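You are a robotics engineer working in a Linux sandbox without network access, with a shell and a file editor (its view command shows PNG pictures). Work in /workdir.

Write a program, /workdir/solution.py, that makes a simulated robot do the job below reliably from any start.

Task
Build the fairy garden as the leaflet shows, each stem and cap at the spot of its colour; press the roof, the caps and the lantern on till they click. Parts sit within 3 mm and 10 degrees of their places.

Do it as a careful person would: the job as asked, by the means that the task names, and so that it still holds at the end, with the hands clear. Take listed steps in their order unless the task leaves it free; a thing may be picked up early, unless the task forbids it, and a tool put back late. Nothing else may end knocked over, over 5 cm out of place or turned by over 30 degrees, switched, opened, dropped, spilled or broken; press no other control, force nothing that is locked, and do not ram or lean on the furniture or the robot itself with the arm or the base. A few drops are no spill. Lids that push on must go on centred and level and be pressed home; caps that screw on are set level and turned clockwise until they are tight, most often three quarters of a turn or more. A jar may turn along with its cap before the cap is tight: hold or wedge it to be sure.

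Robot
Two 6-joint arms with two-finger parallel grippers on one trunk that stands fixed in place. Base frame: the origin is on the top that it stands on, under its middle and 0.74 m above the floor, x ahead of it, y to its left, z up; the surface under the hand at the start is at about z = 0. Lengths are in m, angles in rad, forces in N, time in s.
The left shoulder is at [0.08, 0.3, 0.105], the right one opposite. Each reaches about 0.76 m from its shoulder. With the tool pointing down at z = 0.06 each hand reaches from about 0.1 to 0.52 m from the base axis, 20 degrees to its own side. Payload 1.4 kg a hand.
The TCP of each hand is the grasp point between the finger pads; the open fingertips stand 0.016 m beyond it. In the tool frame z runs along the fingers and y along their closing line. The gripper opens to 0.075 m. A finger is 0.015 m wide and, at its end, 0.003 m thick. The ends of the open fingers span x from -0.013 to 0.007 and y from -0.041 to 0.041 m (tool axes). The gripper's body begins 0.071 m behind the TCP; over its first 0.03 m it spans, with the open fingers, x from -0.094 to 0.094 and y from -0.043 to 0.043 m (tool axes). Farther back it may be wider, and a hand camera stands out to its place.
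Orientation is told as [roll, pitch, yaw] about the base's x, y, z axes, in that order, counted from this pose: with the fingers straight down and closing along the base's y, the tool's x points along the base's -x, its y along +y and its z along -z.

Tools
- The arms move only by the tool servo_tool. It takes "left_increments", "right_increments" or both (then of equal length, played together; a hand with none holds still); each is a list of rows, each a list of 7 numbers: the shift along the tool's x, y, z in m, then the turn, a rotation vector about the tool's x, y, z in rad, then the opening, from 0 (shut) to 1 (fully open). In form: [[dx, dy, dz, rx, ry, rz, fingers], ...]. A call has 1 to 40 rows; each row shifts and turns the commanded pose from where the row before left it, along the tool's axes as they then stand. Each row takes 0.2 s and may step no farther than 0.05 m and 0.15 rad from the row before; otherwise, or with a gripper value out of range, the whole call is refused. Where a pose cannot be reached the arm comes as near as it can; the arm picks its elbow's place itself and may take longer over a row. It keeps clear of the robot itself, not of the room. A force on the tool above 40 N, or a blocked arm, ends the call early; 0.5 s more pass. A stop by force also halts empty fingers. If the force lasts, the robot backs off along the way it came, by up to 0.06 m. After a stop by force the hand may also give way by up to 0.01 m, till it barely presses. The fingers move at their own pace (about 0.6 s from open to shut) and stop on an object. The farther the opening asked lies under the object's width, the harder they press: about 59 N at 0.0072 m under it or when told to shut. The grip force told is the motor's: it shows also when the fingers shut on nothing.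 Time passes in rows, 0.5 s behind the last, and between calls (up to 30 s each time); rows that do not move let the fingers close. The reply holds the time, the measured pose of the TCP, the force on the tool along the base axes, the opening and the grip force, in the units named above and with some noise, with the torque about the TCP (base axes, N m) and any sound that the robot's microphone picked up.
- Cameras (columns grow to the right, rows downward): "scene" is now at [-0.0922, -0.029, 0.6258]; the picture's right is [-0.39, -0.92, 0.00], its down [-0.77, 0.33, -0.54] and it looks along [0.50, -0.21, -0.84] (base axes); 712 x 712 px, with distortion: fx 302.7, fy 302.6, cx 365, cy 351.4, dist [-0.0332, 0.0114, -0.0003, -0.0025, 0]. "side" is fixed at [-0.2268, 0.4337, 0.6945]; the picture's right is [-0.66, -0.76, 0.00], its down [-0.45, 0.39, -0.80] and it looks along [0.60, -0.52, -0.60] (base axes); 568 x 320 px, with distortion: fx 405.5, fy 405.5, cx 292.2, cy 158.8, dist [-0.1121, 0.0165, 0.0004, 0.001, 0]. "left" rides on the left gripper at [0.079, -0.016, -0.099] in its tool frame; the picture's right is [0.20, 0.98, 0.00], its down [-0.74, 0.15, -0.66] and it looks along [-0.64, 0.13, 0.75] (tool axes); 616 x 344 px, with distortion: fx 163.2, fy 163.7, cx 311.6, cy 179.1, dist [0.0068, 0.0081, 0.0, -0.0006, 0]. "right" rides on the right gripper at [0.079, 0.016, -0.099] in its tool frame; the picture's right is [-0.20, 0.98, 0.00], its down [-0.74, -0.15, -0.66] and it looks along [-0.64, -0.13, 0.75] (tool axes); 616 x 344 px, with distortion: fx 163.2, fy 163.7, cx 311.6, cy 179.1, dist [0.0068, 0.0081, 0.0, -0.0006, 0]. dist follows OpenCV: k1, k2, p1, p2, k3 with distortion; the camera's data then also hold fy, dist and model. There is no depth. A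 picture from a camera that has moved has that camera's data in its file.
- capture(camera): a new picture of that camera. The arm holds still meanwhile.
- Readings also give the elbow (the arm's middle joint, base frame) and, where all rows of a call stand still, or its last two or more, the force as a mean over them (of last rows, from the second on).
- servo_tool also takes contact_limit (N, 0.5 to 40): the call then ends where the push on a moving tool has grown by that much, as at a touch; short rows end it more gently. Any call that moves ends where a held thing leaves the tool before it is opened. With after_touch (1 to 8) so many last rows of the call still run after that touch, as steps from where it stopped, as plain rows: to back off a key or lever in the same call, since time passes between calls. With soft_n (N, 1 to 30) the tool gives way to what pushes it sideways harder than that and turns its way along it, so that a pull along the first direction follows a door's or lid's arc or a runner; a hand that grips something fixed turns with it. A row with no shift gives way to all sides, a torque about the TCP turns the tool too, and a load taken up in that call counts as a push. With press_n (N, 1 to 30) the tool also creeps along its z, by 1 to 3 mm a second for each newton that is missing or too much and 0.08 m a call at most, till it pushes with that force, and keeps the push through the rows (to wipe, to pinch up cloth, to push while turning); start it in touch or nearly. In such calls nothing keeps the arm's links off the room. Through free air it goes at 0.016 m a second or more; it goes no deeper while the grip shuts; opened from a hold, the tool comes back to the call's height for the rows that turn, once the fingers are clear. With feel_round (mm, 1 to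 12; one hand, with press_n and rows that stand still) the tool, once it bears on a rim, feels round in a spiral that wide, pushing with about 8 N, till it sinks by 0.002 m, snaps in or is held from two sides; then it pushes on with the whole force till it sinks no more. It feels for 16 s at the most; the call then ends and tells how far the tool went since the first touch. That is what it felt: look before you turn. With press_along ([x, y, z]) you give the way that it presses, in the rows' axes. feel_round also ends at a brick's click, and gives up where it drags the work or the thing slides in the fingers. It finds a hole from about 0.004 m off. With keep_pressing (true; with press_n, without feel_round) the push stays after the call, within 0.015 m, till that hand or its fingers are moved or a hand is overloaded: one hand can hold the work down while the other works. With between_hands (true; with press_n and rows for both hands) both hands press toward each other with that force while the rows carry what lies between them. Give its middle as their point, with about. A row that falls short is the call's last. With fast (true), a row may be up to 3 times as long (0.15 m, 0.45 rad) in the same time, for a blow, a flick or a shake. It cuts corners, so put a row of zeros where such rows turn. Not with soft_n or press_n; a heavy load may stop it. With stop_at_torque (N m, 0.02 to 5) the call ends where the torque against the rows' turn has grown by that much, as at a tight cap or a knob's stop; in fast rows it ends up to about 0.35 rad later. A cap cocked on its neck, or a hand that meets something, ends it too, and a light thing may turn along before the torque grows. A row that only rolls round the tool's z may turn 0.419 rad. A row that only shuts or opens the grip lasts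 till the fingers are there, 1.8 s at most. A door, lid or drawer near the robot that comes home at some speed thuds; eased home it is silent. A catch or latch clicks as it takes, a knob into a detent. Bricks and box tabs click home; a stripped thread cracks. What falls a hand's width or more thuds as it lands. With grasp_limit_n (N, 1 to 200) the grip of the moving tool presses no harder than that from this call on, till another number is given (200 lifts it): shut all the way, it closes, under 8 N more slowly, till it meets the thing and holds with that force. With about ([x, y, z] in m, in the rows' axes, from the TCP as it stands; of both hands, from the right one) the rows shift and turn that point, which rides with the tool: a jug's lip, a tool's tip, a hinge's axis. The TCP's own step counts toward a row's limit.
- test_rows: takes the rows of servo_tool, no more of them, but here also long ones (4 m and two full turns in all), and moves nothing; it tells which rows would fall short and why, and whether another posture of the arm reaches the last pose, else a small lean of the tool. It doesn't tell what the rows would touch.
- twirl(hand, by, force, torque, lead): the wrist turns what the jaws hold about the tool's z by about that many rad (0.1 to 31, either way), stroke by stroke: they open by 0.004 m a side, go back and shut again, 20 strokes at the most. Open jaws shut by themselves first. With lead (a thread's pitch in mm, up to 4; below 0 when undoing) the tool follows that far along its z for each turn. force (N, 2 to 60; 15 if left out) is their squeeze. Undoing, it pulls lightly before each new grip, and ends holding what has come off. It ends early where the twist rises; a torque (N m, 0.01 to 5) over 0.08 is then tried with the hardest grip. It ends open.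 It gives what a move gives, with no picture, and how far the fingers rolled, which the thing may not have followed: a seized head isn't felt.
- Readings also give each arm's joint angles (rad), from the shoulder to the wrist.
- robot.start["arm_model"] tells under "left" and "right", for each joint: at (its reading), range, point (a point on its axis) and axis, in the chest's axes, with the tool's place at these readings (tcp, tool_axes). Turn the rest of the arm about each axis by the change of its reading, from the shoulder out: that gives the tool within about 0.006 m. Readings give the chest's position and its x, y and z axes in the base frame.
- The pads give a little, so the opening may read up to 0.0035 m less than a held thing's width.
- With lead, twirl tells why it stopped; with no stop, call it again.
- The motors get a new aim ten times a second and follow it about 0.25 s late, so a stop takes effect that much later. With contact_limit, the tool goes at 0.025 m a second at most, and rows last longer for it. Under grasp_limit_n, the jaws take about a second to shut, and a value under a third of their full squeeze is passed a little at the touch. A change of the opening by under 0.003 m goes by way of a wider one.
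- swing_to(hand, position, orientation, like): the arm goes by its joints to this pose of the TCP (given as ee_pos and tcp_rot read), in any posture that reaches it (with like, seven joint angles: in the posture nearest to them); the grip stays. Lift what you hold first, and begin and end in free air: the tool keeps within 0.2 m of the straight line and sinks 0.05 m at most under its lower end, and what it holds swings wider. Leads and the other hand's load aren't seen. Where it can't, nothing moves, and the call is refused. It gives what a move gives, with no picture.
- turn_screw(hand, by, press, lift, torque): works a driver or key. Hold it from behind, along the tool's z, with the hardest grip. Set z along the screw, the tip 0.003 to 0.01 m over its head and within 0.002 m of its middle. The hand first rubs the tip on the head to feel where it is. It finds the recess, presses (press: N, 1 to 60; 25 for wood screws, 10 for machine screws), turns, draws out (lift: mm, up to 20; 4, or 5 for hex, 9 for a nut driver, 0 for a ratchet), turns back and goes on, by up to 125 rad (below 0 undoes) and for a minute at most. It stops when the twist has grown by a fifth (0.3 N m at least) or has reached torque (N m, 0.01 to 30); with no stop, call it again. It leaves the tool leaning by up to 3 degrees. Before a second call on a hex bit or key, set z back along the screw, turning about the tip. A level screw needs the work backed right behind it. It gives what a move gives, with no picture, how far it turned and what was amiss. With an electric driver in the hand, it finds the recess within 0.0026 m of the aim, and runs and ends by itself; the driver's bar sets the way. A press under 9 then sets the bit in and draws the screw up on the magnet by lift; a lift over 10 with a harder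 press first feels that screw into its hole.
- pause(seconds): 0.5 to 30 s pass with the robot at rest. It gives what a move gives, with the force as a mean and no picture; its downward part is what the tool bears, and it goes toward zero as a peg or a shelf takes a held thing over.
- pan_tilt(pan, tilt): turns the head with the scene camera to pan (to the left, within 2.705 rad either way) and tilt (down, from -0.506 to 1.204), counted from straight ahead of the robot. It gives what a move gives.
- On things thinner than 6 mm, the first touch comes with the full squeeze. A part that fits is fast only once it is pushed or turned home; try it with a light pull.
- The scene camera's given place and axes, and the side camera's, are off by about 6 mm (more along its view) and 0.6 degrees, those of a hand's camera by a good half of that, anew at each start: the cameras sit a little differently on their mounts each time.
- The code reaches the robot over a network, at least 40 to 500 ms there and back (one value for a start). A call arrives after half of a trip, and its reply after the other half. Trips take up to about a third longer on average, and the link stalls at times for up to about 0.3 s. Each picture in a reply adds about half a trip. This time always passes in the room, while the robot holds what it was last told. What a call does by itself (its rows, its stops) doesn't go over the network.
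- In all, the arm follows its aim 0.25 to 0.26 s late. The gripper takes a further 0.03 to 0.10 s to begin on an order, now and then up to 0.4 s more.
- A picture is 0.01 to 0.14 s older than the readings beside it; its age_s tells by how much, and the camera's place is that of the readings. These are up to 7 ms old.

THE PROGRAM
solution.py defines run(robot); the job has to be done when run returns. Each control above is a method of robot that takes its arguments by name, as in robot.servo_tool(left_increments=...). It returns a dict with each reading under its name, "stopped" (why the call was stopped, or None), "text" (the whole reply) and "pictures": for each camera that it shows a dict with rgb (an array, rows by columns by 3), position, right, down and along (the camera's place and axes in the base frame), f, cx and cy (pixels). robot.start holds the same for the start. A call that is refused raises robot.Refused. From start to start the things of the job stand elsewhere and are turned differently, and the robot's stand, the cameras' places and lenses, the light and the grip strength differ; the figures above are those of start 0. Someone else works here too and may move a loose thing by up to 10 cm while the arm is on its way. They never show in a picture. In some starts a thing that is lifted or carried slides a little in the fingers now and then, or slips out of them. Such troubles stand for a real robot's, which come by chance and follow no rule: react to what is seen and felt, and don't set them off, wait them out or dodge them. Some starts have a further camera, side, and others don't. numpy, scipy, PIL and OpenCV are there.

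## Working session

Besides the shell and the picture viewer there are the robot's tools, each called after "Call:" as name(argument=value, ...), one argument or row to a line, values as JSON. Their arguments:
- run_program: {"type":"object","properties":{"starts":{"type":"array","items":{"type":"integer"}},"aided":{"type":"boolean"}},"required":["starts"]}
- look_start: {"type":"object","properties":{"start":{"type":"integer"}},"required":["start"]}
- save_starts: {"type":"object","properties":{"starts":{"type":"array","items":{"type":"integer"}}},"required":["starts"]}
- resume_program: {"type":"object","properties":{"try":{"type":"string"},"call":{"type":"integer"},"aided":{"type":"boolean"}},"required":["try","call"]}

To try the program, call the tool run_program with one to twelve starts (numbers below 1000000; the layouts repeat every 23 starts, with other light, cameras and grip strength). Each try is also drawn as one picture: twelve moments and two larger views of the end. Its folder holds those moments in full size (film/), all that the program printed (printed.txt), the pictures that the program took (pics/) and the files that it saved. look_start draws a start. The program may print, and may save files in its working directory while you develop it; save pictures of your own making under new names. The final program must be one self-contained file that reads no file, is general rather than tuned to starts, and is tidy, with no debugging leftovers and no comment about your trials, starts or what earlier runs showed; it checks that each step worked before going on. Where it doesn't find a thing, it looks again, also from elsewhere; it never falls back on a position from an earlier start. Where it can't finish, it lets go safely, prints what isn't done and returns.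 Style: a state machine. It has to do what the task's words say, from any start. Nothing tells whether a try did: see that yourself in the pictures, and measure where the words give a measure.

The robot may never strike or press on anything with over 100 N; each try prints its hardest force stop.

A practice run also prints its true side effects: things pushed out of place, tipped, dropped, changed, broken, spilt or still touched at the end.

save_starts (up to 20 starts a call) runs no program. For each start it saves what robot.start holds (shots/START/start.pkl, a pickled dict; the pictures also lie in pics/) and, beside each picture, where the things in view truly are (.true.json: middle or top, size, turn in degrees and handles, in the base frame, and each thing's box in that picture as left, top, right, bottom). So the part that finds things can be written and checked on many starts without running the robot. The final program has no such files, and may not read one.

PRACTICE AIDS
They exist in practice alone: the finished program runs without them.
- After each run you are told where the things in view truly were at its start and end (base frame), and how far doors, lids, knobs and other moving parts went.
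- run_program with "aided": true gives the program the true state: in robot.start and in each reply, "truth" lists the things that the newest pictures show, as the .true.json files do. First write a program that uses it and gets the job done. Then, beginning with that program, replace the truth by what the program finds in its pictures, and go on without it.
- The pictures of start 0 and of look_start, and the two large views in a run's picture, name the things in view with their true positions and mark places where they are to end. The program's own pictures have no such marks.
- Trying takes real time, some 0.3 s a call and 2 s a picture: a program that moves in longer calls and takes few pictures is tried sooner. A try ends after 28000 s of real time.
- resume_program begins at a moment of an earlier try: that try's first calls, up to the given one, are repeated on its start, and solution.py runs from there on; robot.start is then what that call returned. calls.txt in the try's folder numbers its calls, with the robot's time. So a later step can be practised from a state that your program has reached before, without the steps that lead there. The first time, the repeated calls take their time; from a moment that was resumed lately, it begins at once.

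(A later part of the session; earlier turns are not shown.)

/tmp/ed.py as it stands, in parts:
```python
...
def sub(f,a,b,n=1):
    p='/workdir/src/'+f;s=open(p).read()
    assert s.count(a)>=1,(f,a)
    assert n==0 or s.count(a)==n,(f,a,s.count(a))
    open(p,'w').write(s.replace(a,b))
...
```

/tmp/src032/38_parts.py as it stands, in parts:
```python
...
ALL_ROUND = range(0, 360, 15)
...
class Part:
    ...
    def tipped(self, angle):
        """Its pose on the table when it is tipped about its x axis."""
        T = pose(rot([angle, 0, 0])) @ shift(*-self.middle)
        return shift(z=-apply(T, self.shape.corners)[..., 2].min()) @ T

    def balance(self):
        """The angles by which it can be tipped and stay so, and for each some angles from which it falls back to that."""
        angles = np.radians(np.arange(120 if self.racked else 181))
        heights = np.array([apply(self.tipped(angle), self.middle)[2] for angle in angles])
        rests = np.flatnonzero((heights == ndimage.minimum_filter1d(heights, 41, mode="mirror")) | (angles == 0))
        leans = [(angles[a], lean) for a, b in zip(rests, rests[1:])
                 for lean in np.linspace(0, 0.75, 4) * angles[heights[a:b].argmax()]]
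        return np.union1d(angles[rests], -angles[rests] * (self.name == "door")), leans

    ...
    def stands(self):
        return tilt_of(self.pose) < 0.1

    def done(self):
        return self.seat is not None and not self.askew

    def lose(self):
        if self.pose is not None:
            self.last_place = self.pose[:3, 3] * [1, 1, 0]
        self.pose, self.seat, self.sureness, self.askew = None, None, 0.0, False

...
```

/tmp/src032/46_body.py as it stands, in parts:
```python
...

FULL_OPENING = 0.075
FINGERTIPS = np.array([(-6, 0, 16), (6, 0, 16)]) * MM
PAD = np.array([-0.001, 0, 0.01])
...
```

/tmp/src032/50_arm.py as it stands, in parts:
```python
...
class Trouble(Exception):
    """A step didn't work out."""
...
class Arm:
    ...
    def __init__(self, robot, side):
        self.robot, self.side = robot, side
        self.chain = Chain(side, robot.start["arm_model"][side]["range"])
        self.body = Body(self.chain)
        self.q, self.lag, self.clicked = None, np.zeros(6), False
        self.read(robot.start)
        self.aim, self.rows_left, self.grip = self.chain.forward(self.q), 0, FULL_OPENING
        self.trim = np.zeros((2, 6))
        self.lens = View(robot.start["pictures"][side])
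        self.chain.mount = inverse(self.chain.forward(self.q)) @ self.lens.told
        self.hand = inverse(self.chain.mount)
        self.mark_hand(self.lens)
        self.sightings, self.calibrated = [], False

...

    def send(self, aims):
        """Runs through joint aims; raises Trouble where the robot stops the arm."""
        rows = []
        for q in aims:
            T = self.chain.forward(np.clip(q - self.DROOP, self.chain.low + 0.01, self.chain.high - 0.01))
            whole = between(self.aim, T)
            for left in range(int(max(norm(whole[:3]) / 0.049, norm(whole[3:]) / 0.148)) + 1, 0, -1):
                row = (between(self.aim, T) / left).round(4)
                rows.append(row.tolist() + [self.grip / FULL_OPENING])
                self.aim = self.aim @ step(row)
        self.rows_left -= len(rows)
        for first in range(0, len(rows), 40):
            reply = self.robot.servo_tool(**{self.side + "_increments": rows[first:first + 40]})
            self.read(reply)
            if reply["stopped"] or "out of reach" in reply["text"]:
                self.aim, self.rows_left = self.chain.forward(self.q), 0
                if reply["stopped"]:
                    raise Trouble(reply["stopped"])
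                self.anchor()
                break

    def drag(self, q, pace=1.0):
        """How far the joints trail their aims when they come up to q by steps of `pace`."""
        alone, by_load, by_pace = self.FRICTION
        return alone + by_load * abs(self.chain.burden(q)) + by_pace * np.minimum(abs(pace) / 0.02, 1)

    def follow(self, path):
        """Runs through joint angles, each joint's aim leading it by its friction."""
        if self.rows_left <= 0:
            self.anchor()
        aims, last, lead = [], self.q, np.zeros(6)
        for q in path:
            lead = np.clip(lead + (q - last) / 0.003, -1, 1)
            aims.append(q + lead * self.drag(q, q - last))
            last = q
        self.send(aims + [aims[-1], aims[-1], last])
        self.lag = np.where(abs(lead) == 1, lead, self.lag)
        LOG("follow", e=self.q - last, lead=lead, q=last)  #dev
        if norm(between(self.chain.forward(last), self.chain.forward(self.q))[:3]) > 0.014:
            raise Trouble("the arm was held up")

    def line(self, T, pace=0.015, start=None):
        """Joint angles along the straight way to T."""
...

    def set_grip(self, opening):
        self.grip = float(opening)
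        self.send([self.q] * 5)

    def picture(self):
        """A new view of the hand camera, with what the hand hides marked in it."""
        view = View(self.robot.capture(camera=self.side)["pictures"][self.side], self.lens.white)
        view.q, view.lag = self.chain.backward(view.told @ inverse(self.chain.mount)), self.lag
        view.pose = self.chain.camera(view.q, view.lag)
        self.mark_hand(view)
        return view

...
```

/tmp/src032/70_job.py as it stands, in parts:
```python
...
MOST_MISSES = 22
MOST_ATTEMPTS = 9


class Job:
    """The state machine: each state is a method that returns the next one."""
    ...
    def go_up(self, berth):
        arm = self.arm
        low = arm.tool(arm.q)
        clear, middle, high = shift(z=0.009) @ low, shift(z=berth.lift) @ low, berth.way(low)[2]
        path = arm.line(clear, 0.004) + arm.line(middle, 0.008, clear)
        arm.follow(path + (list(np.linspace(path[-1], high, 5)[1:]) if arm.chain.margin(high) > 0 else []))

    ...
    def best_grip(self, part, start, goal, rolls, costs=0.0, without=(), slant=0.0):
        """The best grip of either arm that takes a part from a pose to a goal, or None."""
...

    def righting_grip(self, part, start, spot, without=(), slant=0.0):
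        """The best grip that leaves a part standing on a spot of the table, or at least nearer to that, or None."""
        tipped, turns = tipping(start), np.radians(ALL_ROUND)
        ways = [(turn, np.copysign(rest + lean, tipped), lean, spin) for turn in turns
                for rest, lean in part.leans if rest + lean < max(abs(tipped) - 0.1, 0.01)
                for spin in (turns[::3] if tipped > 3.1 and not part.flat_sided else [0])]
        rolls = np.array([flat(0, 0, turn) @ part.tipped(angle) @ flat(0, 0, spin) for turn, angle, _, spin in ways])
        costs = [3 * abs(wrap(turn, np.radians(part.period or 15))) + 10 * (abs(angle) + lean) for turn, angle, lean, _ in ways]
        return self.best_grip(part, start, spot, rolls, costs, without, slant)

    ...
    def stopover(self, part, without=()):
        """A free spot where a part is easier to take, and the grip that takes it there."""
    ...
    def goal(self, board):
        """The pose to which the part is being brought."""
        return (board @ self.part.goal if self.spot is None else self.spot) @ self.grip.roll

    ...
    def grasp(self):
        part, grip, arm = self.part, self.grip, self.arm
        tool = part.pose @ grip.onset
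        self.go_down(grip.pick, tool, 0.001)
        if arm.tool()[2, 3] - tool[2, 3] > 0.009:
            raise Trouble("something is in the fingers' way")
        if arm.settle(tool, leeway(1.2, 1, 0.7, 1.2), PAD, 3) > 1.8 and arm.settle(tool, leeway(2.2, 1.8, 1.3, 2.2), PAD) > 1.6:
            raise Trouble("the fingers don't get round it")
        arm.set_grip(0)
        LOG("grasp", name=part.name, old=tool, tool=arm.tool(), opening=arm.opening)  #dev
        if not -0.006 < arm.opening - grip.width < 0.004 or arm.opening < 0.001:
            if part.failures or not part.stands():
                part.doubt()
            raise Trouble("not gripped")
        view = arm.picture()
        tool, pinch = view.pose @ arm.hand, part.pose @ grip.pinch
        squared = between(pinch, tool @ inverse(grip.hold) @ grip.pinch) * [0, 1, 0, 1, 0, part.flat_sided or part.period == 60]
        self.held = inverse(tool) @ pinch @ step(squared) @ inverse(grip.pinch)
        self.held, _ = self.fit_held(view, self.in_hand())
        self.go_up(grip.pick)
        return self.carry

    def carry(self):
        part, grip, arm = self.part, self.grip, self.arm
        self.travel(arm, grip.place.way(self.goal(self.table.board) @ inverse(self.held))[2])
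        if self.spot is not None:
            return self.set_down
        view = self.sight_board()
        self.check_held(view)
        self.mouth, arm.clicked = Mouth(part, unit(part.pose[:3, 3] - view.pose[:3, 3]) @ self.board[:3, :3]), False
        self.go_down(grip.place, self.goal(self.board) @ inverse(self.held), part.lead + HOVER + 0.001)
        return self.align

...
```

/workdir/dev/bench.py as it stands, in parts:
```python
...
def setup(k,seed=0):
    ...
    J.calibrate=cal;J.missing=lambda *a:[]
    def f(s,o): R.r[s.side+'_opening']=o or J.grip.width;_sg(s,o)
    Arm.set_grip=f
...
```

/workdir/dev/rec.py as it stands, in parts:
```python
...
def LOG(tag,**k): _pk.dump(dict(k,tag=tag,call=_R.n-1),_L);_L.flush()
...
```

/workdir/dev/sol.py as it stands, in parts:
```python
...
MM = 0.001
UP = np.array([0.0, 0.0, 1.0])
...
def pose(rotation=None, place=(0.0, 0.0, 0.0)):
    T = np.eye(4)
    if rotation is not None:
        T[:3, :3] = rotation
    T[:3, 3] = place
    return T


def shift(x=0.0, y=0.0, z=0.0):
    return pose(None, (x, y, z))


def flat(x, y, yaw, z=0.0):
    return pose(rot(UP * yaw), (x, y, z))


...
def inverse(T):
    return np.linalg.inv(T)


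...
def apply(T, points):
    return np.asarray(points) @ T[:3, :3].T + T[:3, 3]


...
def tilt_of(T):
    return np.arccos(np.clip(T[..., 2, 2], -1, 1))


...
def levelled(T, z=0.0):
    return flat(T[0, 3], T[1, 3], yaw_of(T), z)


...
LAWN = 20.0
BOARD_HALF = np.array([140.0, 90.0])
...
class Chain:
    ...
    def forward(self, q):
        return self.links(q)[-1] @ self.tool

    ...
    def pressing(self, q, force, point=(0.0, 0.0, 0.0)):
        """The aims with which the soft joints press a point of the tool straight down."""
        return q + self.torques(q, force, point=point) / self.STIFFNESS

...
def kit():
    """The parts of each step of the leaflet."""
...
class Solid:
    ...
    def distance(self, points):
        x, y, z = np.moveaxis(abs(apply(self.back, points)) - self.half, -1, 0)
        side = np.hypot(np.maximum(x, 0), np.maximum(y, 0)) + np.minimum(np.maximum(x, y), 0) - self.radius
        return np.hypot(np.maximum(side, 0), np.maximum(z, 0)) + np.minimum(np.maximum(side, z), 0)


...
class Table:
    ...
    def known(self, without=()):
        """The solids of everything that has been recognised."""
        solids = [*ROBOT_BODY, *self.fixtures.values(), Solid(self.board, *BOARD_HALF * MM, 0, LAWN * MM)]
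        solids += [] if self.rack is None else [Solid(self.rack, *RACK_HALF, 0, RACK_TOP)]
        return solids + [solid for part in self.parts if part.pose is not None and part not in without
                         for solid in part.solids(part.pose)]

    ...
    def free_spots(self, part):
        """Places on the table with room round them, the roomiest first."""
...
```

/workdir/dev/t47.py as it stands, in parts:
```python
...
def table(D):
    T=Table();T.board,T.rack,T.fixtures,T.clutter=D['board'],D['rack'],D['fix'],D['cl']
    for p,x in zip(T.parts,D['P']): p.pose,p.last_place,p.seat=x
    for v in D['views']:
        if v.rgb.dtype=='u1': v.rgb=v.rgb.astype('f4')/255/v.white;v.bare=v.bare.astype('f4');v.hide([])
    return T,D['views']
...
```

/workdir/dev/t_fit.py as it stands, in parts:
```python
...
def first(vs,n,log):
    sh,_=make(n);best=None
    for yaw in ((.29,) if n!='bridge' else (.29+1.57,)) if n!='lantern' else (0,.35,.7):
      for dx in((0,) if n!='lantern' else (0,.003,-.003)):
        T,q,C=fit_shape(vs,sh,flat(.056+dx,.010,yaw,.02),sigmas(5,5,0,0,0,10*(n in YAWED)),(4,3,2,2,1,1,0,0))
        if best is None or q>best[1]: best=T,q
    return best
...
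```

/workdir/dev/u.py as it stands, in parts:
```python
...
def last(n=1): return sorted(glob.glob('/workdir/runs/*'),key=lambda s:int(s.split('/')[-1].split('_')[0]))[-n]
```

```bash
cd /workdir; grep -h "left the tool\|slid in\|isn't held" runs/02[2-9]_*/printed.txt runs/03*/printed.txt runs/01[6-9]*/printed.txt | sed 's/stopped in row.*left the tool.*/SLIP/' | sort | uniq -c | sort -rn; ls -d runs/02[2-9]_* runs/032* runs/01[6-9]* | wc -l; cat dev/drop.py; ls dev/*.py | tr '\n' ' '
```

```text
      3 lower storey: SLIP
      1 upper storey: it has slid in the fingers
      1 upper storey: SLIP
      1 upper storey grasp SLIP
      1 stump: SLIP
      1 purple cap: SLIP
      1 medium stem: it has slid in the fingers
      1 lower storey: it has slid in the fingers
      1 garden: SLIP
      1 door: it has slid in the fingers
      1 blue cap: SLIP
121
# dev tail: lets some parts fall on purpose, to practise the recovery
_CAP=3600
_carry=Job.carry;_D={}
def _dropping(self):
    if 'rng' not in _D:
        import os
        _D['rng']=r=np.random.default_rng(int(os.getcwd().split('start')[-1]));_D['who']=set(r.choice(19,5,replace=False).tolist())
    n=self.table.parts.index(self.part);r=_D['rng'];arm=self.arm
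    if n in _D['who']:
        _D['who'].discard(n);share=r.choice([0,r.uniform(0,1)])
        follow=arm.follow
        def part_way(path):
            k=int(share*len(path))
            if k: follow(path[:k])
        arm.follow=part_way
        try: self.travel(arm,self.grip.place.way(self.goal(self.table.board)@inverse(self.held))[2])
        finally: del arm.follow
        LOG('drop',name=self.part.name,T=arm.tool()@self.held,share=share)
        arm.set_grip(min(arm.opening+.012,FULL_OPENING));arm.set_grip(0)
        raise Trouble('DROP %.2f'%share)
    return _carry(self)
_dropping.__name__='carry'
Job.carry=_dropping
dev/allst.py dev/an11.py dev/an11b.py dev/ba.py dev/ba2.py dev/ba3.py dev/bench.py dev/bench2.py dev/bgeo.py dev/calls.py dev/drag.py dev/drop.py dev/fin.py dev/fing.py dev/fing2.py dev/ilc.py dev/job.py dev/kfit.py dev/kfit2.py dev/kfit3.py dev/kin.py dev/kit0.py dev/ld.py dev/leaf.py dev/leaf2.py dev/lean.py dev/lg.py dev/mk12.py dev/mkds.py dev/mont.py dev/mv.py dev/oracle.py dev/orbit.py dev/ov.py dev/pic.py dev/plot.py dev/prep.py dev/probe.py dev/prof.py dev/raw.py dev/rec.py dev/rp.py dev/sf2.py dev/sf3.py dev/shapefit.py dev/show.py dev/sn.py dev/sol.py dev/t1.py dev/t10.py dev/t11.py dev/t12.py dev/t13.py dev/t14.py dev/t15.py dev/t16.py dev/t17.py dev/t18.py dev/t19.py dev/t2.py dev/t20.py dev/t21.py dev/t22.py dev/t23.py dev/t24.py dev/t25.py dev/t26.py dev/t27.py dev/t28.py dev/t29.py dev/t3.py dev/t30.py dev/t31.py dev/t32.py dev/t33.py dev/t34.py dev/t35.py dev/t36.py dev/t37.py dev/t38.py dev/t39.py dev/t4.py dev/t40.py dev/t41.py dev/t42.py dev/t43.py dev/t44.py dev/t45.py dev/t46.py dev/t47.py dev/t48.py dev/t49.py dev/t5.py dev/t50.py dev/t51.py dev/t52.py dev/t53.py dev/t54.py dev/t55.py dev/t56.py dev/t57.py dev/t58.py dev/t59.py dev/t6.py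 dev/t60.py dev/t61.py dev/t62.py dev/t63.py dev/t64.py dev/t65.py dev/t66.py dev/t67.py dev/t68.py dev/t69.py dev/t7.py dev/t70.py dev/t71.py dev/t72.py dev/t73.py dev/t74.py dev/t8.py dev/t80.py dev/t81.py dev/t82.py dev/t83.py dev/t84.py dev/t85.py dev/t86.py dev/t87.py dev/t88.py dev/t89.py dev/t9.py dev/t90.py dev/t91.py dev/t92.py dev/t_cal.py dev/t_fit.py dev/t_hand.py dev/t_psf.py dev/t_reg.py dev/t_reg2.py dev/tab.py dev/tr.py dev/u.py dev/v1.py 
```

```bash
cd /workdir; grep -n "def pressing" -A8 src/20_chain.py; cd dev; export OMP_NUM_THREADS=1; python3 - <<'EOF'
from sol import *
for p in sum(kit(),[])[:-2]: print(p.name,np.degrees(p.rests).round(),[(round(np.degrees(a)),round(np.degrees(b))) for a,b in p.leans][3::4],(p.middle*1e3).round(1)[2])
EOF
cat bench2.py
```

```text
90:    def pressing(self, q, force, point=(0.0, 0.0, 0.0)):
91-        """The aims with which the soft joints press a point of the tool straight down."""
92-        return q + self.torques(q, force, point=point) / self.STIFFNESS
93-
94-    def real(self, q, lag=0.0, errors=None):
95-        """True pose of the arm's stand and true joint angles; lag (-1 to 1) tells which way each joint last moved."""
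96-        e = self.errors if errors is None else errors
97-        stand = self.frame @ shift(*self.foot) @ step(np.r_[e[:5], 0]) @ shift(*-self.foot)
98-        return stand, q + e[5:11] + np.r_[0, e[11:15], 0] * self.burden(q) - e[15:21] * lag
door [-89.   0.  89.] [(0, 5)] 18.0
tea light [  0.  90. 133.] [(0, 49), (90, 14)] 9.1
lower storey [  0.  88. 180.] [(0, 34), (88, 32)] 23.8
upper storey [  0.  94. 180.] [(0, 49), (94, 26)] 18.7
roof [  0. 130.] [(0, 56)] 19.7
chimney pot [  0.  90. 180.] [(0, 29), (90, 37)] 10.6
lamp post [ 0. 95.] [(0, 18)] 25.3
tall stem [ 0. 95.] [(0, 16)] 24.5
medium stem [ 0. 97.] [(0, 20)] 17.9
short stem [  0. 102.] [(0, 29)] 11.5
lantern [ 0. 90.] [(0, 29)] 11.1
purple cap [  0. 173.] [(0, 52)] 8.7
yellow cap [  0. 173.] [(0, 51)] 8.1
blue cap [  0. 173.] [(0, 50)] 7.5
stump [  0.  96. 180.] [(0, 44), (96, 26)] 9.2
bridge [  0.  90. 180.] [(0, 26), (90, 44)] 14.3
fence [ 0. 90.] [(0, 7)] 13.3
# fallen parts: python bench2.py part-indices n
from bench import *
for i in eval(sys.argv[1]):
    res=[]
    for n in range(int(sys.argv[2])):
        rng=np.random.default_rng(i*100+n);k=int(rng.choice([0,1,2,4,5,9,10,11,12,15,16,19,20,22]));J,R=setup(k);T=J.table;p=T.parts[i]
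        for o in T.parts[:i]: o.seat=o.goal;o.pose=T.board@o.goal
        for o in T.parts[i+1:]: o.moves=99
        rests=p.rests[abs(p.rests)>.1]
        if not len(rests): break
        a=rng.choice(rests)
        while 1:
            u=rng.uniform();c=(1-u)*p.pose[:3,3]+u*(T.board@p.goal)[:3,3]+rng.normal(0,.03,3)
            e=abs(apply(inverse(T.board),c)[:2])-BOARD_HALF*MM;z=LAWN*MM*(e.max()<0)
            P=flat(*c[:2],rng.uniform(0,7),z)@p.tipped(a)
            if abs(e.max())>.015 and min(s.distance(apply(P,p.cloud)+UP*.002).min() for s in T.known([p]))>.001: break
        p.pose=P
        def seek():
            if p.pose is None: p.pose=S['P']
            return J.plan
        S={'P':P};J.seek=seek;rel=J.release
        def release():
            W=J.arm.tool()@J.held;r=rel()
            if J.spot is not None and J.part is p: 
                W=J.goal(T.board);t=tipping(W);t=min(p.leans+[(r,0) for r in p.rests],key=lambda e:abs(e[0]+e[1]-t))[0]
                y=yaw_of(W) if abs(W[2,2])>.99 else np.arctan2(W[0,2],-W[1,2])+np.pi*(tipping(W)<0)
                S['P']=flat(*J.spot[:2,3]+rng.normal(0,.003,2),-np.pi/2 if t>3 and not p.flat_sided else y+rng.normal(0,.03))@p.tipped(t)
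            return r
        J.release=release
        st=J.choose;t=time.process_time();out='';sol.print=lambda *a:None
        while st:
            if st==J.grasp: g=J.grip;out+=f"[{'' if J.part is p else J.part.name}{J.arm.side[0]}{g.score:.0f}{'/%.0f'%np.degrees(tilt_of(g.roll)) if J.spot is not None else ''}{' s%.1f'%norm(between(g.hold,g.onset)[3:]) if not np.allclose(g.hold,g.onset) else ''}]"
            try: st=st()
            except Trouble as e: out+='!'+('' if 'no way' in str(e) else str(e));st=J.after_trouble(e)
        res.append(("OK" if p.seat is not None else "--")+"%.0f"%np.degrees(a)+out+'%.0fs'%(time.process_time()-t))
    print(p.name,np.degrees(p.rests).round(),' '.join(res),flush=True)
```

```bash
cd /tmp; cat > e4.py <<'EOF'
from ed import *
sub('38_parts.py','''        leans = [(angles[a], lean) for a, b''','''        rests[rests > 170] = 180
        leans = [(angles[a], lean) for a, b''')
sub('38_parts.py','''    def done(self):
''','''    def on_dome(self, T):
        """Whether it lies upside down at T and has no side on which it could be laid first."""
        return len(self.rests) == 2 and tilt_of(T) > 3

    def done(self):
''')
sub('50_arm.py','''    def send(self, aims):''','''    def send(self, aims, **options):''')
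sub('50_arm.py','''rows[first:first + 40]})''','''rows[first:first + 40]}, **options)''')
sub('50_arm.py','''        self.aim, self.rows_left, self.grip = self.chain.forward(self.q), 0, FULL_OPENING
''','''        self.aim, self.rows_left, self.grip, self.squeeze = self.chain.forward(self.q), 0, FULL_OPENING, FULL_SQUEEZE
''')
sub('46_body.py','''FULL_OPENING = 0.075
''','''FULL_OPENING, FULL_SQUEEZE = 0.075, 200
''')
sub('50_arm.py','''    def set_grip(self, opening):
        self.grip = float(opening)
        self.send([self.q] * 5)
''','''    def set_grip(self, opening, squeeze=FULL_SQUEEZE):
        options = {} if squeeze == self.squeeze else {"grasp_limit_n": squeeze}
        self.grip, self.squeeze = float(opening), squeeze
        self.send([self.q] * 5, **options)
''')
sub('50_arm.py','''    def follow(self, path):
        """Runs through joint angles, each joint's aim leading it by its friction."""''','''    def follow(self, path, force=0.0):
        """Runs through joint angles, each joint's aim leading it by its friction; the pads press down with `force`."""''')
sub('50_arm.py','''            aims.append(q + lead * self.drag(q, q - last))''','''            aims.append(self.chain.pressing(q, force, PAD) + lead * self.drag(q, q - last))''')
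sub('70_job.py','''    def righting_grip(self, part, start, spot, without=(), slant=0.0):
        """The best grip that leaves a part standing on a spot of the table, or at least nearer to that, or None."""
''','''    def rolling_grip(self, part, start, spot, without):
        """The best grip that rolls a cap off its dome, along a free track from where it lies, or None."""
        ends = np.array([levelled(start) @ flat(0, 0, turn) @ shift(0, ROLL[2] * part.radius, -0.003) @ part.tipped(angle)
                         @ flat(0, 0, turn) for turn in np.radians(ALL_ROUND) for angle in np.radians(ROLL[3])])
        tracks = np.linspace(apply(start, part.middle), carry(ends, part.middle[None])[:, 0], 3)
        room = np.min([solid.distance(tracks) for solid in self.table.known([part, *without]) + self.table.clutter], (0, 1))
        costs = np.where(room > part.radius + 0.005, 3 * tilt_of(ends), np.inf)
        return self.best_grip(part, start, spot, inverse(spot) @ ends, costs, without)

    def righting_grip(self, part, start, spot, without=(), slant=0.0):
        """The best grip that leaves a part standing on a spot of the table, or at least nearer to that, or None."""
        if part.on_dome(start):
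            return None if slant else self.rolling_grip(part, start, spot, without)
''')
sub('70_job.py','''            raise Trouble("not gripped")
''','''            raise Trouble("not gripped")
        if part.on_dome(part.pose) and not part.on_dome(grip.roll):
            return self.roll_over
''')
sub('70_job.py','''    def carry(self):
''','''    def roll_over(self):
        """Draws a cap over the table in a light pinch, so that it turns like a wheel and tips onto its foot."""
        part, grip, arm = self.part, self.grip, self.arm
        part.pose = self.goal(self.table.board)
        path = arm.line(part.pose @ grip.hold, 0.004)
        part.lose()
        part.moves += 0.5
        arm.set_grip(0, squeeze=ROLL[0])
        arm.follow([arm.q, arm.q] + path, force=ROLL[1])
        LOG("rolled", picture=arm.picture() and 0, opening=arm.opening)  #dev
        arm.set_grip(grip.place.opening)
        self.go_up(grip.place)
        return self.choose

    def carry(self):
''')
sub('70_job.py','''MOST_ATTEMPTS = 9
''','''MOST_ATTEMPTS = 9
ROLL = [6, 5, 2.7, [160, 140, 120]]
''')
EOF
python3 e4.py; cd /workdir; cat > dev/flip.py <<'EOF'
# dev tail: lays the caps on their domes and has them rolled back
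_CAP=1000
_plan=Job.plan;_init=Job.__init__
def _i(s,robot):
    import os
    _init(s,robot);s.table.steps=[s.table.steps[6][1:]];s.n={};s.last={};s.k=int(os.getcwd().split('start')[-1])
    for p in s.table.steps[0]: p.after=None
Job.__init__=_i
_SETS=[(4,3),(8,6),(4,6),(14,9),(8,3),(2,2)]
def _p(self):
    part=self.part;part.moves=0;n=self.n.get(part,0)
    if part in self.last: print(part.name,self.last.pop(part),'->','UP' if part.stands() else 'down')
    if n>=3: part.moves=99;return self.choose
    if not part.stands():
        self.k+=1;ROLL[:2]=_SETS[self.k%len(_SETS)];r=_plan(self);self.n[part]=n+1
        self.last[part]=(ROLL[:2],self.grip and round(np.degrees(tilt_of(self.grip.roll))),_R.n);return r
    rolls=np.array([flat(0,0,t)@part.tipped(1.42)@flat(0,0,u) for t in np.radians(ALL_ROUND[::2]) for u in np.radians(ALL_ROUND[::2])])
    for place in self.table.free_spots(part)[:8]:
        self.spot=flat(*place,0);self.grip=self.best_grip(part,part.pose,self.spot,shift(z=.012)@rolls)
        if self.grip and self.grip.arm is self.arm: return self.get_ready
    print(part.name,'cannot invert');part.moves=99;return self.choose
Job.plan=_p
Job.inspect=lambda s:s.finish
EOF
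./build.sh rec.py flip.py; cd dev; export OMP_NUM_THREADS=1 OPENBLAS_NUM_THREADS=1; sed -i 's/def f(s,o): R.r/def f(s,o,**k): R.r/' bench.py; cat > t93.py <<'EOF'
from bench import *
for i in (11,12,13):
    res=[]
    for n in range(10):
        rng=np.random.default_rng(i*100+n);k=int(rng.choice([0,1,2,4,5,9,10,11,12,15,16,18,19,20,22]));J,R=setup(k);T=J.table;p=T.parts[i]
        if p.pose is None: continue
        for o in T.parts[:i]: o.seat=o.goal;o.pose=T.board@o.goal
        rolls=np.array([flat(0,0,t)@p.tipped(1.42)@flat(0,0,u) for t in np.radians(ALL_ROUND[::2]) for u in np.radians(ALL_ROUND[::2])])
        inv=any(J.best_grip(p,p.pose,flat(*pl,0),shift(z=.012)@rolls) for pl in T.free_spots(p)[:4]) if sys.argv[1:] else ''
        while 1:
            u=rng.uniform();c=(1-u)*p.pose[:3,3]+u*(T.board@p.goal)[:3,3]+rng.normal(0,.03,3)
            e=abs(apply(inverse(T.board),c)[:2])-BOARD_HALF*MM;z=LAWN*MM*(e.max()<0)
            P=flat(*c[:2],-np.pi/2,z)@p.tipped(np.pi)
            if abs(e.max())>.015 and min(s.distance(apply(P,p.cloud)+UP*.002).min() for s in T.known([p]))>.001: break
        p.pose=P;t=time.process_time();s,g=J.stopover(p)
        res.append(f"{k} {inv} z{z} "+(f"{g.arm.side[0]}{g.score:.0f}/{np.degrees(tilt_of(g.roll)):.0f} p{np.arcsin(g.hold[2,0]):.1f}" if g else 'NONE')+' %.0fs'%(time.process_time()-t))
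    print(p.name,' | '.join(res),flush=True)
EOF
python3 t93.py 1
```

```text
purple cap 10 True z0.0 r-16/160 p0.2 1s | 4 True z0.0 r-16/160 p-0.1 1s | 9 True z0.0 r-16/160 p0.4 1s | 10 True z0.02 r-22/180 p0.4 4s | 20 True z0.02 r-21/180 p0.0 5s | 22 True z0.02 r-29/180 p0.6 3s | 5 True z0.02 r-22/180 p0.2 7s | 18 True z0.02 r-22/180 p0.0 4s | 19 True z0.0 r-15/160 p0.0 1s | 12 True z0.0 r-16/160 p0.3 1s
yellow cap 16 True z0.0 r-15/140 p-0.1 1s | 20 True z0.0 r-14/140 p0.0 1s | 16 True z0.0 r-14/140 p0.0 1s | 22 True z0.0 r-15/160 p0.3 1s | 16 True z0.0 r-14/140 p0.0 1s | 1 True z0.0 r-14/140 p-0.1 1s | 4 True z0.0 r-20/180 p0.0 4s | 15 True z0.0 r-16/160 p0.3 1s | 16 True z0.0 r-17/160 p0.4 1s | 9 True z0.0 r-13/140 p0.0 1s
blue cap 11 True z0.0 r-30/180 p0.8 2s | 1 True z0.0 r-31/180 p-0.2 2s | 11 True z0.0 r-16/160 p0.0 1s | 12 True z0.0 r-16/160 p0.3 1s | 22 True z0.02 r-28/180 p0.0 3s | 15 True z0.0 r-32/180 p-0.2 2s | 22 True z0.0 r-28/180 p0.0 2s | 2 True z0.0 r-16/140 p0.8 1s | 15 True z0.0 r-17/160 p0.3 1s | 16 True z0.0 r-15/140 p-0.1 1s
```

Call:
run_program(
  starts=[231,232,234,245],
  aided=true,
)

```text
start 231: the program ran to its end; ended at 1005 s after 438 calls; force stops 0; side effects: none; picture: runs/033_start231/film.png
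truly, at the start (base frame, m): garden base middle [0.259, -0.284, 0.015], turned -91.0 degrees; electric tea light middle [0.182, -0.09, 0.017], turned -99.0 degrees; lower storey middle [0.28, -0.095, 0.023], turned -92.0 degrees; upper storey middle [0.361, -0.091, 0.019], turned -115.0 degrees; chimney pot middle [0.45, -0.098, 0.01], turned -93.0 degrees; cottage door middle [0.232, -0.001, 0.025], turned -81.0 degrees; picket fence middle [0.272, 0.005, 0.021], turned -81.0 degrees; picket fence middle [0.311, 0.011, 0.021], turned -81.0 degrees; picket fence middle [0.351, 0.017, 0.021], turned -81.0 degrees; tall stem middle [0.37, -0.489, 0.03], turned -127.0 degrees; medium stem middle [0.403, -0.535, 0.023], turned -95.0 degrees; short stem middle [0.362, -0.637, 0.016], turned -128.0 degrees; lamp post middle [0.423, -0.384, 0.033], turned -59.0 degrees; tree stump middle [0.497, -0.555, 0.01], turned -98.0 degrees; little bridge middle [0.109, -0.478, 0.016], turned -95.0 degrees; cottage roof middle [0.431, 0.023, 0.032], turned -96.0 degrees
truly, at the end (base frame, m): garden base middle [0.259, -0.284, 0.015], turned -91.0 degrees; electric tea light middle [0.182, -0.09, 0.017], turned -99.0 degrees; lower storey middle [0.28, -0.095, 0.023], turned -92.0 degrees; upper storey middle [0.361, -0.091, 0.019], turned -115.0 degrees; chimney pot middle [0.45, -0.098, 0.01], turned -93.0 degrees; cottage door middle [0.232, -0.001, 0.025], turned -81.0 degrees; picket fence middle [0.272, 0.005, 0.021], turned -81.0 degrees; picket fence middle [0.311, 0.011, 0.021], turned -81.0 degrees; picket fence middle [0.351, 0.017, 0.021], turned -81.0 degrees; tall stem middle [0.37, -0.489, 0.03], turned -127.0 degrees; medium stem middle [0.403, -0.535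, 0.023], turned -95.0 degrees; short stem middle [0.362, -0.637, 0.016], turned -128.0 degrees; lamp post middle [0.423, -0.384, 0.033], turned -59.0 degrees; tree stump middle [0.497, -0.555, 0.01], turned -98.0 degrees; cottage roof middle [0.431, 0.023, 0.032], turned -96.0 degrees; toadstool cap middle [0.452, -0.258, 0.012], turned -103.0 degrees
purple cap ([8, 3], 180, 103) -> UP
purple cap ([2, 2], 160, 132) -> UP
purple cap ([4, 3], 160, 156) -> UP
cap
cpu 51 calls 439

start 232: the program ran to its end; ended at 1001 s after 537 calls; force stops 0; side effects: none; picture: runs/033_start232/film.png
truly, at the start (base frame, m): garden base middle [0.293, -0.344, 0.015], turned -86.0 degrees; electric tea light middle [0.208, -0.131, 0.017], turned -113.0 degrees; lower storey middle [0.287, -0.139, 0.023], turned -84.0 degrees; upper storey middle [0.391, -0.146, 0.019], turned -98.0 degrees; chimney pot middle [0.392, -0.056, 0.01], turned -92.0 degrees; cottage door middle [0.227, -0.044, 0.025], turned -94.0 degrees; picket fence middle [0.267, -0.046, 0.021], turned -94.0 degrees; picket fence middle [0.307, -0.049, 0.021], turned -94.0 degrees; picket fence middle [0.347, -0.051, 0.021], turned -94.0 degrees; tall stem middle [0.44, -0.43, 0.03], turned -64.0 degrees; medium stem middle [0.44, -0.495, 0.023], turned -98.0 degrees; short stem middle [0.393, -0.588, 0.016], turned -87.0 degrees; lamp post middle [0.501, -0.558, 0.033], turned -114.0 degrees; tree stump middle [0.477, -0.692, 0.01], turned -127.0 degrees; little bridge middle [0.129, -0.518, 0.016], turned -68.0 degrees; cottage roof middle [0.471, -0.027, 0.032], turned -89.0 degrees
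truly, at the end (base frame, m): garden base middle [0.293, -0.344, 0.015], turned -86.0 degrees; electric tea light middle [0.208, -0.131, 0.017], turned -113.0 degrees; lower storey middle [0.287, -0.139, 0.023], turned -84.0 degrees; upper storey middle [0.391, -0.146, 0.019], turned -98.0 degrees; chimney pot middle [0.392, -0.056, 0.01], turned -92.0 degrees; cottage door middle [0.227, -0.044, 0.025], turned -94.0 degrees; picket fence middle [0.267, -0.046, 0.021], turned -94.0 degrees; picket fence middle [0.307, -0.049, 0.021], turned -94.0 degrees; picket fence middle [0.347, -0.051, 0.021], turned -94.0 degrees; tall stem middle [0.44, -0.43, 0.03], turned -64.0 degrees; medium stem middle [0.44, -0.495, 0.023], turned -98.0 degrees; short stem middle [0.388, -0.586, 0.016], turned -87.0 degrees; lamp post middle [0.501, -0.558, 0.033], turned -114.0 degrees; tree stump middle [0.477, -0.692, 0.01], turned -127.0 degrees; little bridge middle [0.129, -0.518, 0.016], turned -68.0 degrees; cottage roof middle [0.471, -0.027, 0.032], turned -89.0 degrees
purple cap ([2, 2], 160, 76) -> UP
purple cap ([4, 3], 180, 124) -> UP
purple cap ([8, 6], 160, 150) -> UP
yellow cap ([4, 6], 180, 309) -> UP
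yellow cap ([14, 9], 160, 338) -> UP
yellow cap ([8, 3], 180, 440) -> UP
blue cap: not gripped
blue cap: not gripped
cap
cpu 51 calls 538

start 234: the program ran to its end; ended at 814 s after 394 calls; force stops 0; side effects: none; picture: runs/033_start234/film.png
truly, at the start (base frame, m): garden base middle [0.347, -0.288, 0.015], turned -91.0 degrees; electric tea light middle [0.101, -0.147, 0.017], turned -118.0 degrees; lower storey middle [0.31, -0.101, 0.023], turned -89.0 degrees; upper storey middle [0.4, -0.097, 0.019], turned -79.0 degrees; chimney pot middle [0.457, -0.077, 0.01], turned -92.0 degrees; cottage door middle [0.205, 0.01, 0.025], turned -94.0 degrees; picket fence middle [0.244, 0.007, 0.021], turned -94.0 degrees; picket fence middle [0.284, 0.004, 0.021], turned -94.0 degrees; picket fence middle [0.324, 0.001, 0.021], turned -94.0 degrees; tall stem middle [0.265, -0.485, 0.03], turned -53.0 degrees; medium stem middle [0.362, -0.527, 0.023], turned -108.0 degrees; short stem middle [0.315, -0.577, 0.016], turned -114.0 degrees; lamp post middle [0.448, -0.492, 0.033], turned -107.0 degrees; tree stump middle [0.572, -0.584, 0.01], turned -122.0 degrees; little bridge middle [0.172, -0.522, 0.016], turned -77.0 degrees; cottage roof middle [0.436, 0.023, 0.032], turned -79.0 degrees
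truly, at the end (base frame, m): garden base middle [0.347, -0.288, 0.015], turned -91.0 degrees; electric tea light middle [0.101, -0.147, 0.017], turned -118.0 degrees; lower storey middle [0.31, -0.101, 0.023], turned -89.0 degrees; upper storey middle [0.4, -0.097, 0.019], turned -79.0 degrees; chimney pot middle [0.457, -0.077, 0.01], turned -92.0 degrees; cottage door middle [0.205, 0.01, 0.025], turned -94.0 degrees; picket fence middle [0.244, 0.007, 0.021], turned -94.0 degrees; picket fence middle [0.284, 0.004, 0.021], turned -94.0 degrees; picket fence middle [0.324, 0.001, 0.021], turned -94.0 degrees; tall stem middle [0.265, -0.485, 0.03], turned -53.0 degrees; medium stem middle [0.378, -0.507, 0.023], turned -93.0 degrees; short stem middle [0.316, -0.577, 0.016], turned -114.0 degrees; lamp post middle [0.448, -0.492, 0.033], turned -107.0 degrees; tree stump middle [0.572, -0.584, 0.01], turned -122.0 degrees; little bridge middle [0.172, -0.522, 0.016], turned -77.0 degrees; cottage roof middle [0.436, 0.023, 0.032], turned -79.0 degrees
purple cap ([8, 6], 160, 97) -> UP
purple cap ([4, 6], 160, 119) -> UP
purple cap ([14, 9], 160, 124) -> UP
yellow cap: not gripped
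blue cap: something is in the fingers' way
yellow cap: not gripped
blue cap cannot invert
yellow cap ([8, 3], 180, 355) -> UP
yellow cap ([2, 2], 180, 362) -> UP
yellow cap ([4, 3], 180, 369) -> UP
not done: door, tea light, lower storey, upper storey, roof, chimney pot, lamp post, tall stem, medium stem, short stem, lantern, purple cap, yellow cap, blue cap, stump, bridge, fence, fence, fence
cpu 52 calls 395

start 245: the program ran to its end; ended at 908 s after 475 calls; force stops 0; side effects: none; picture: runs/033_start245/film.png
truly, at the start (base frame, m): garden base middle [0.293, -0.286, 0.015], turned -91.0 degrees; electric tea light middle [0.102, -0.137, 0.017], turned -55.0 degrees; lower storey middle [0.277, -0.093, 0.023], turned -72.0 degrees; upper storey middle [0.37, -0.09, 0.019], turned -79.0 degrees; chimney pot middle [0.46, -0.207, 0.01], turned -78.0 degrees; cottage door middle [0.212, 0.001, 0.025], turned -75.0 degrees; picket fence middle [0.25, 0.011, 0.021], turned -75.0 degrees; picket fence middle [0.289, 0.022, 0.021], turned -75.0 degrees; picket fence middle [0.328, 0.032, 0.021], turned -75.0 degrees; tall stem middle [0.459, -0.441, 0.03], turned -105.0 degrees; medium stem middle [0.382, -0.561, 0.023], turned -86.0 degrees; short stem middle [0.445, -0.609, 0.016], turned -58.0 degrees; lamp post middle [0.384, -0.517, 0.033], turned -92.0 degrees; tree stump middle [0.547, -0.582, 0.01], turned -66.0 degrees; little bridge middle [0.149, -0.431, 0.016], turned -79.0 degrees; cottage roof middle [0.419, 0.025, 0.032], turned -91.0 degrees
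truly, at the end (base frame, m): garden base middle [0.293, -0.286, 0.015], turned -91.0 degrees; electric tea light middle [0.102, -0.137, 0.017], turned -55.0 degrees; lower storey middle [0.277, -0.093, 0.023], turned -72.0 degrees; upper storey middle [0.37, -0.09, 0.019], turned -79.0 degrees; chimney pot middle [0.46, -0.207, 0.01], turned -78.0 degrees; cottage door middle [0.212, 0.001, 0.025], turned -75.0 degrees; picket fence middle [0.25, 0.011, 0.021], turned -75.0 degrees; picket fence middle [0.289, 0.022, 0.021], turned -75.0 degrees; picket fence middle [0.328, 0.032, 0.021], turned -75.0 degrees; tall stem middle [0.459, -0.441, 0.03], turned -105.0 degrees; medium stem middle [0.382, -0.561, 0.023], turned -86.0 degrees; short stem middle [0.445, -0.609, 0.016], turned -58.0 degrees; lamp post middle [0.384, -0.517, 0.033], turned -92.0 degrees; tree stump middle [0.547, -0.582, 0.01], turned -66.0 degrees; little bridge middle [0.149, -0.431, 0.016], turned -79.0 degrees; cottage roof middle [0.419, 0.025, 0.032], turned -91.0 degrees
purple cap ([4, 3], 160, 75) -> UP
purple cap ([8, 6], 160, 108) -> UP
purple cap ([4, 6], 160, 132) -> UP
yellow cap: the arm was held up
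blue cap cannot invert
yellow cap ([14, 9], 160, 208) -> UP
yellow cap ([8, 3], 140, 381) -> UP
yellow cap: not gripped
yellow cap: not gripped
yellow cap ([2, 2], 180, 451) -> UP
not done: door, tea light, lower storey, upper storey, roof, chimney pot, lamp post, tall stem, medium stem, short stem, lantern, purple cap, yellow cap, blue cap, stump, bridge, fence, fence, fence
cpu 64 calls 476
```

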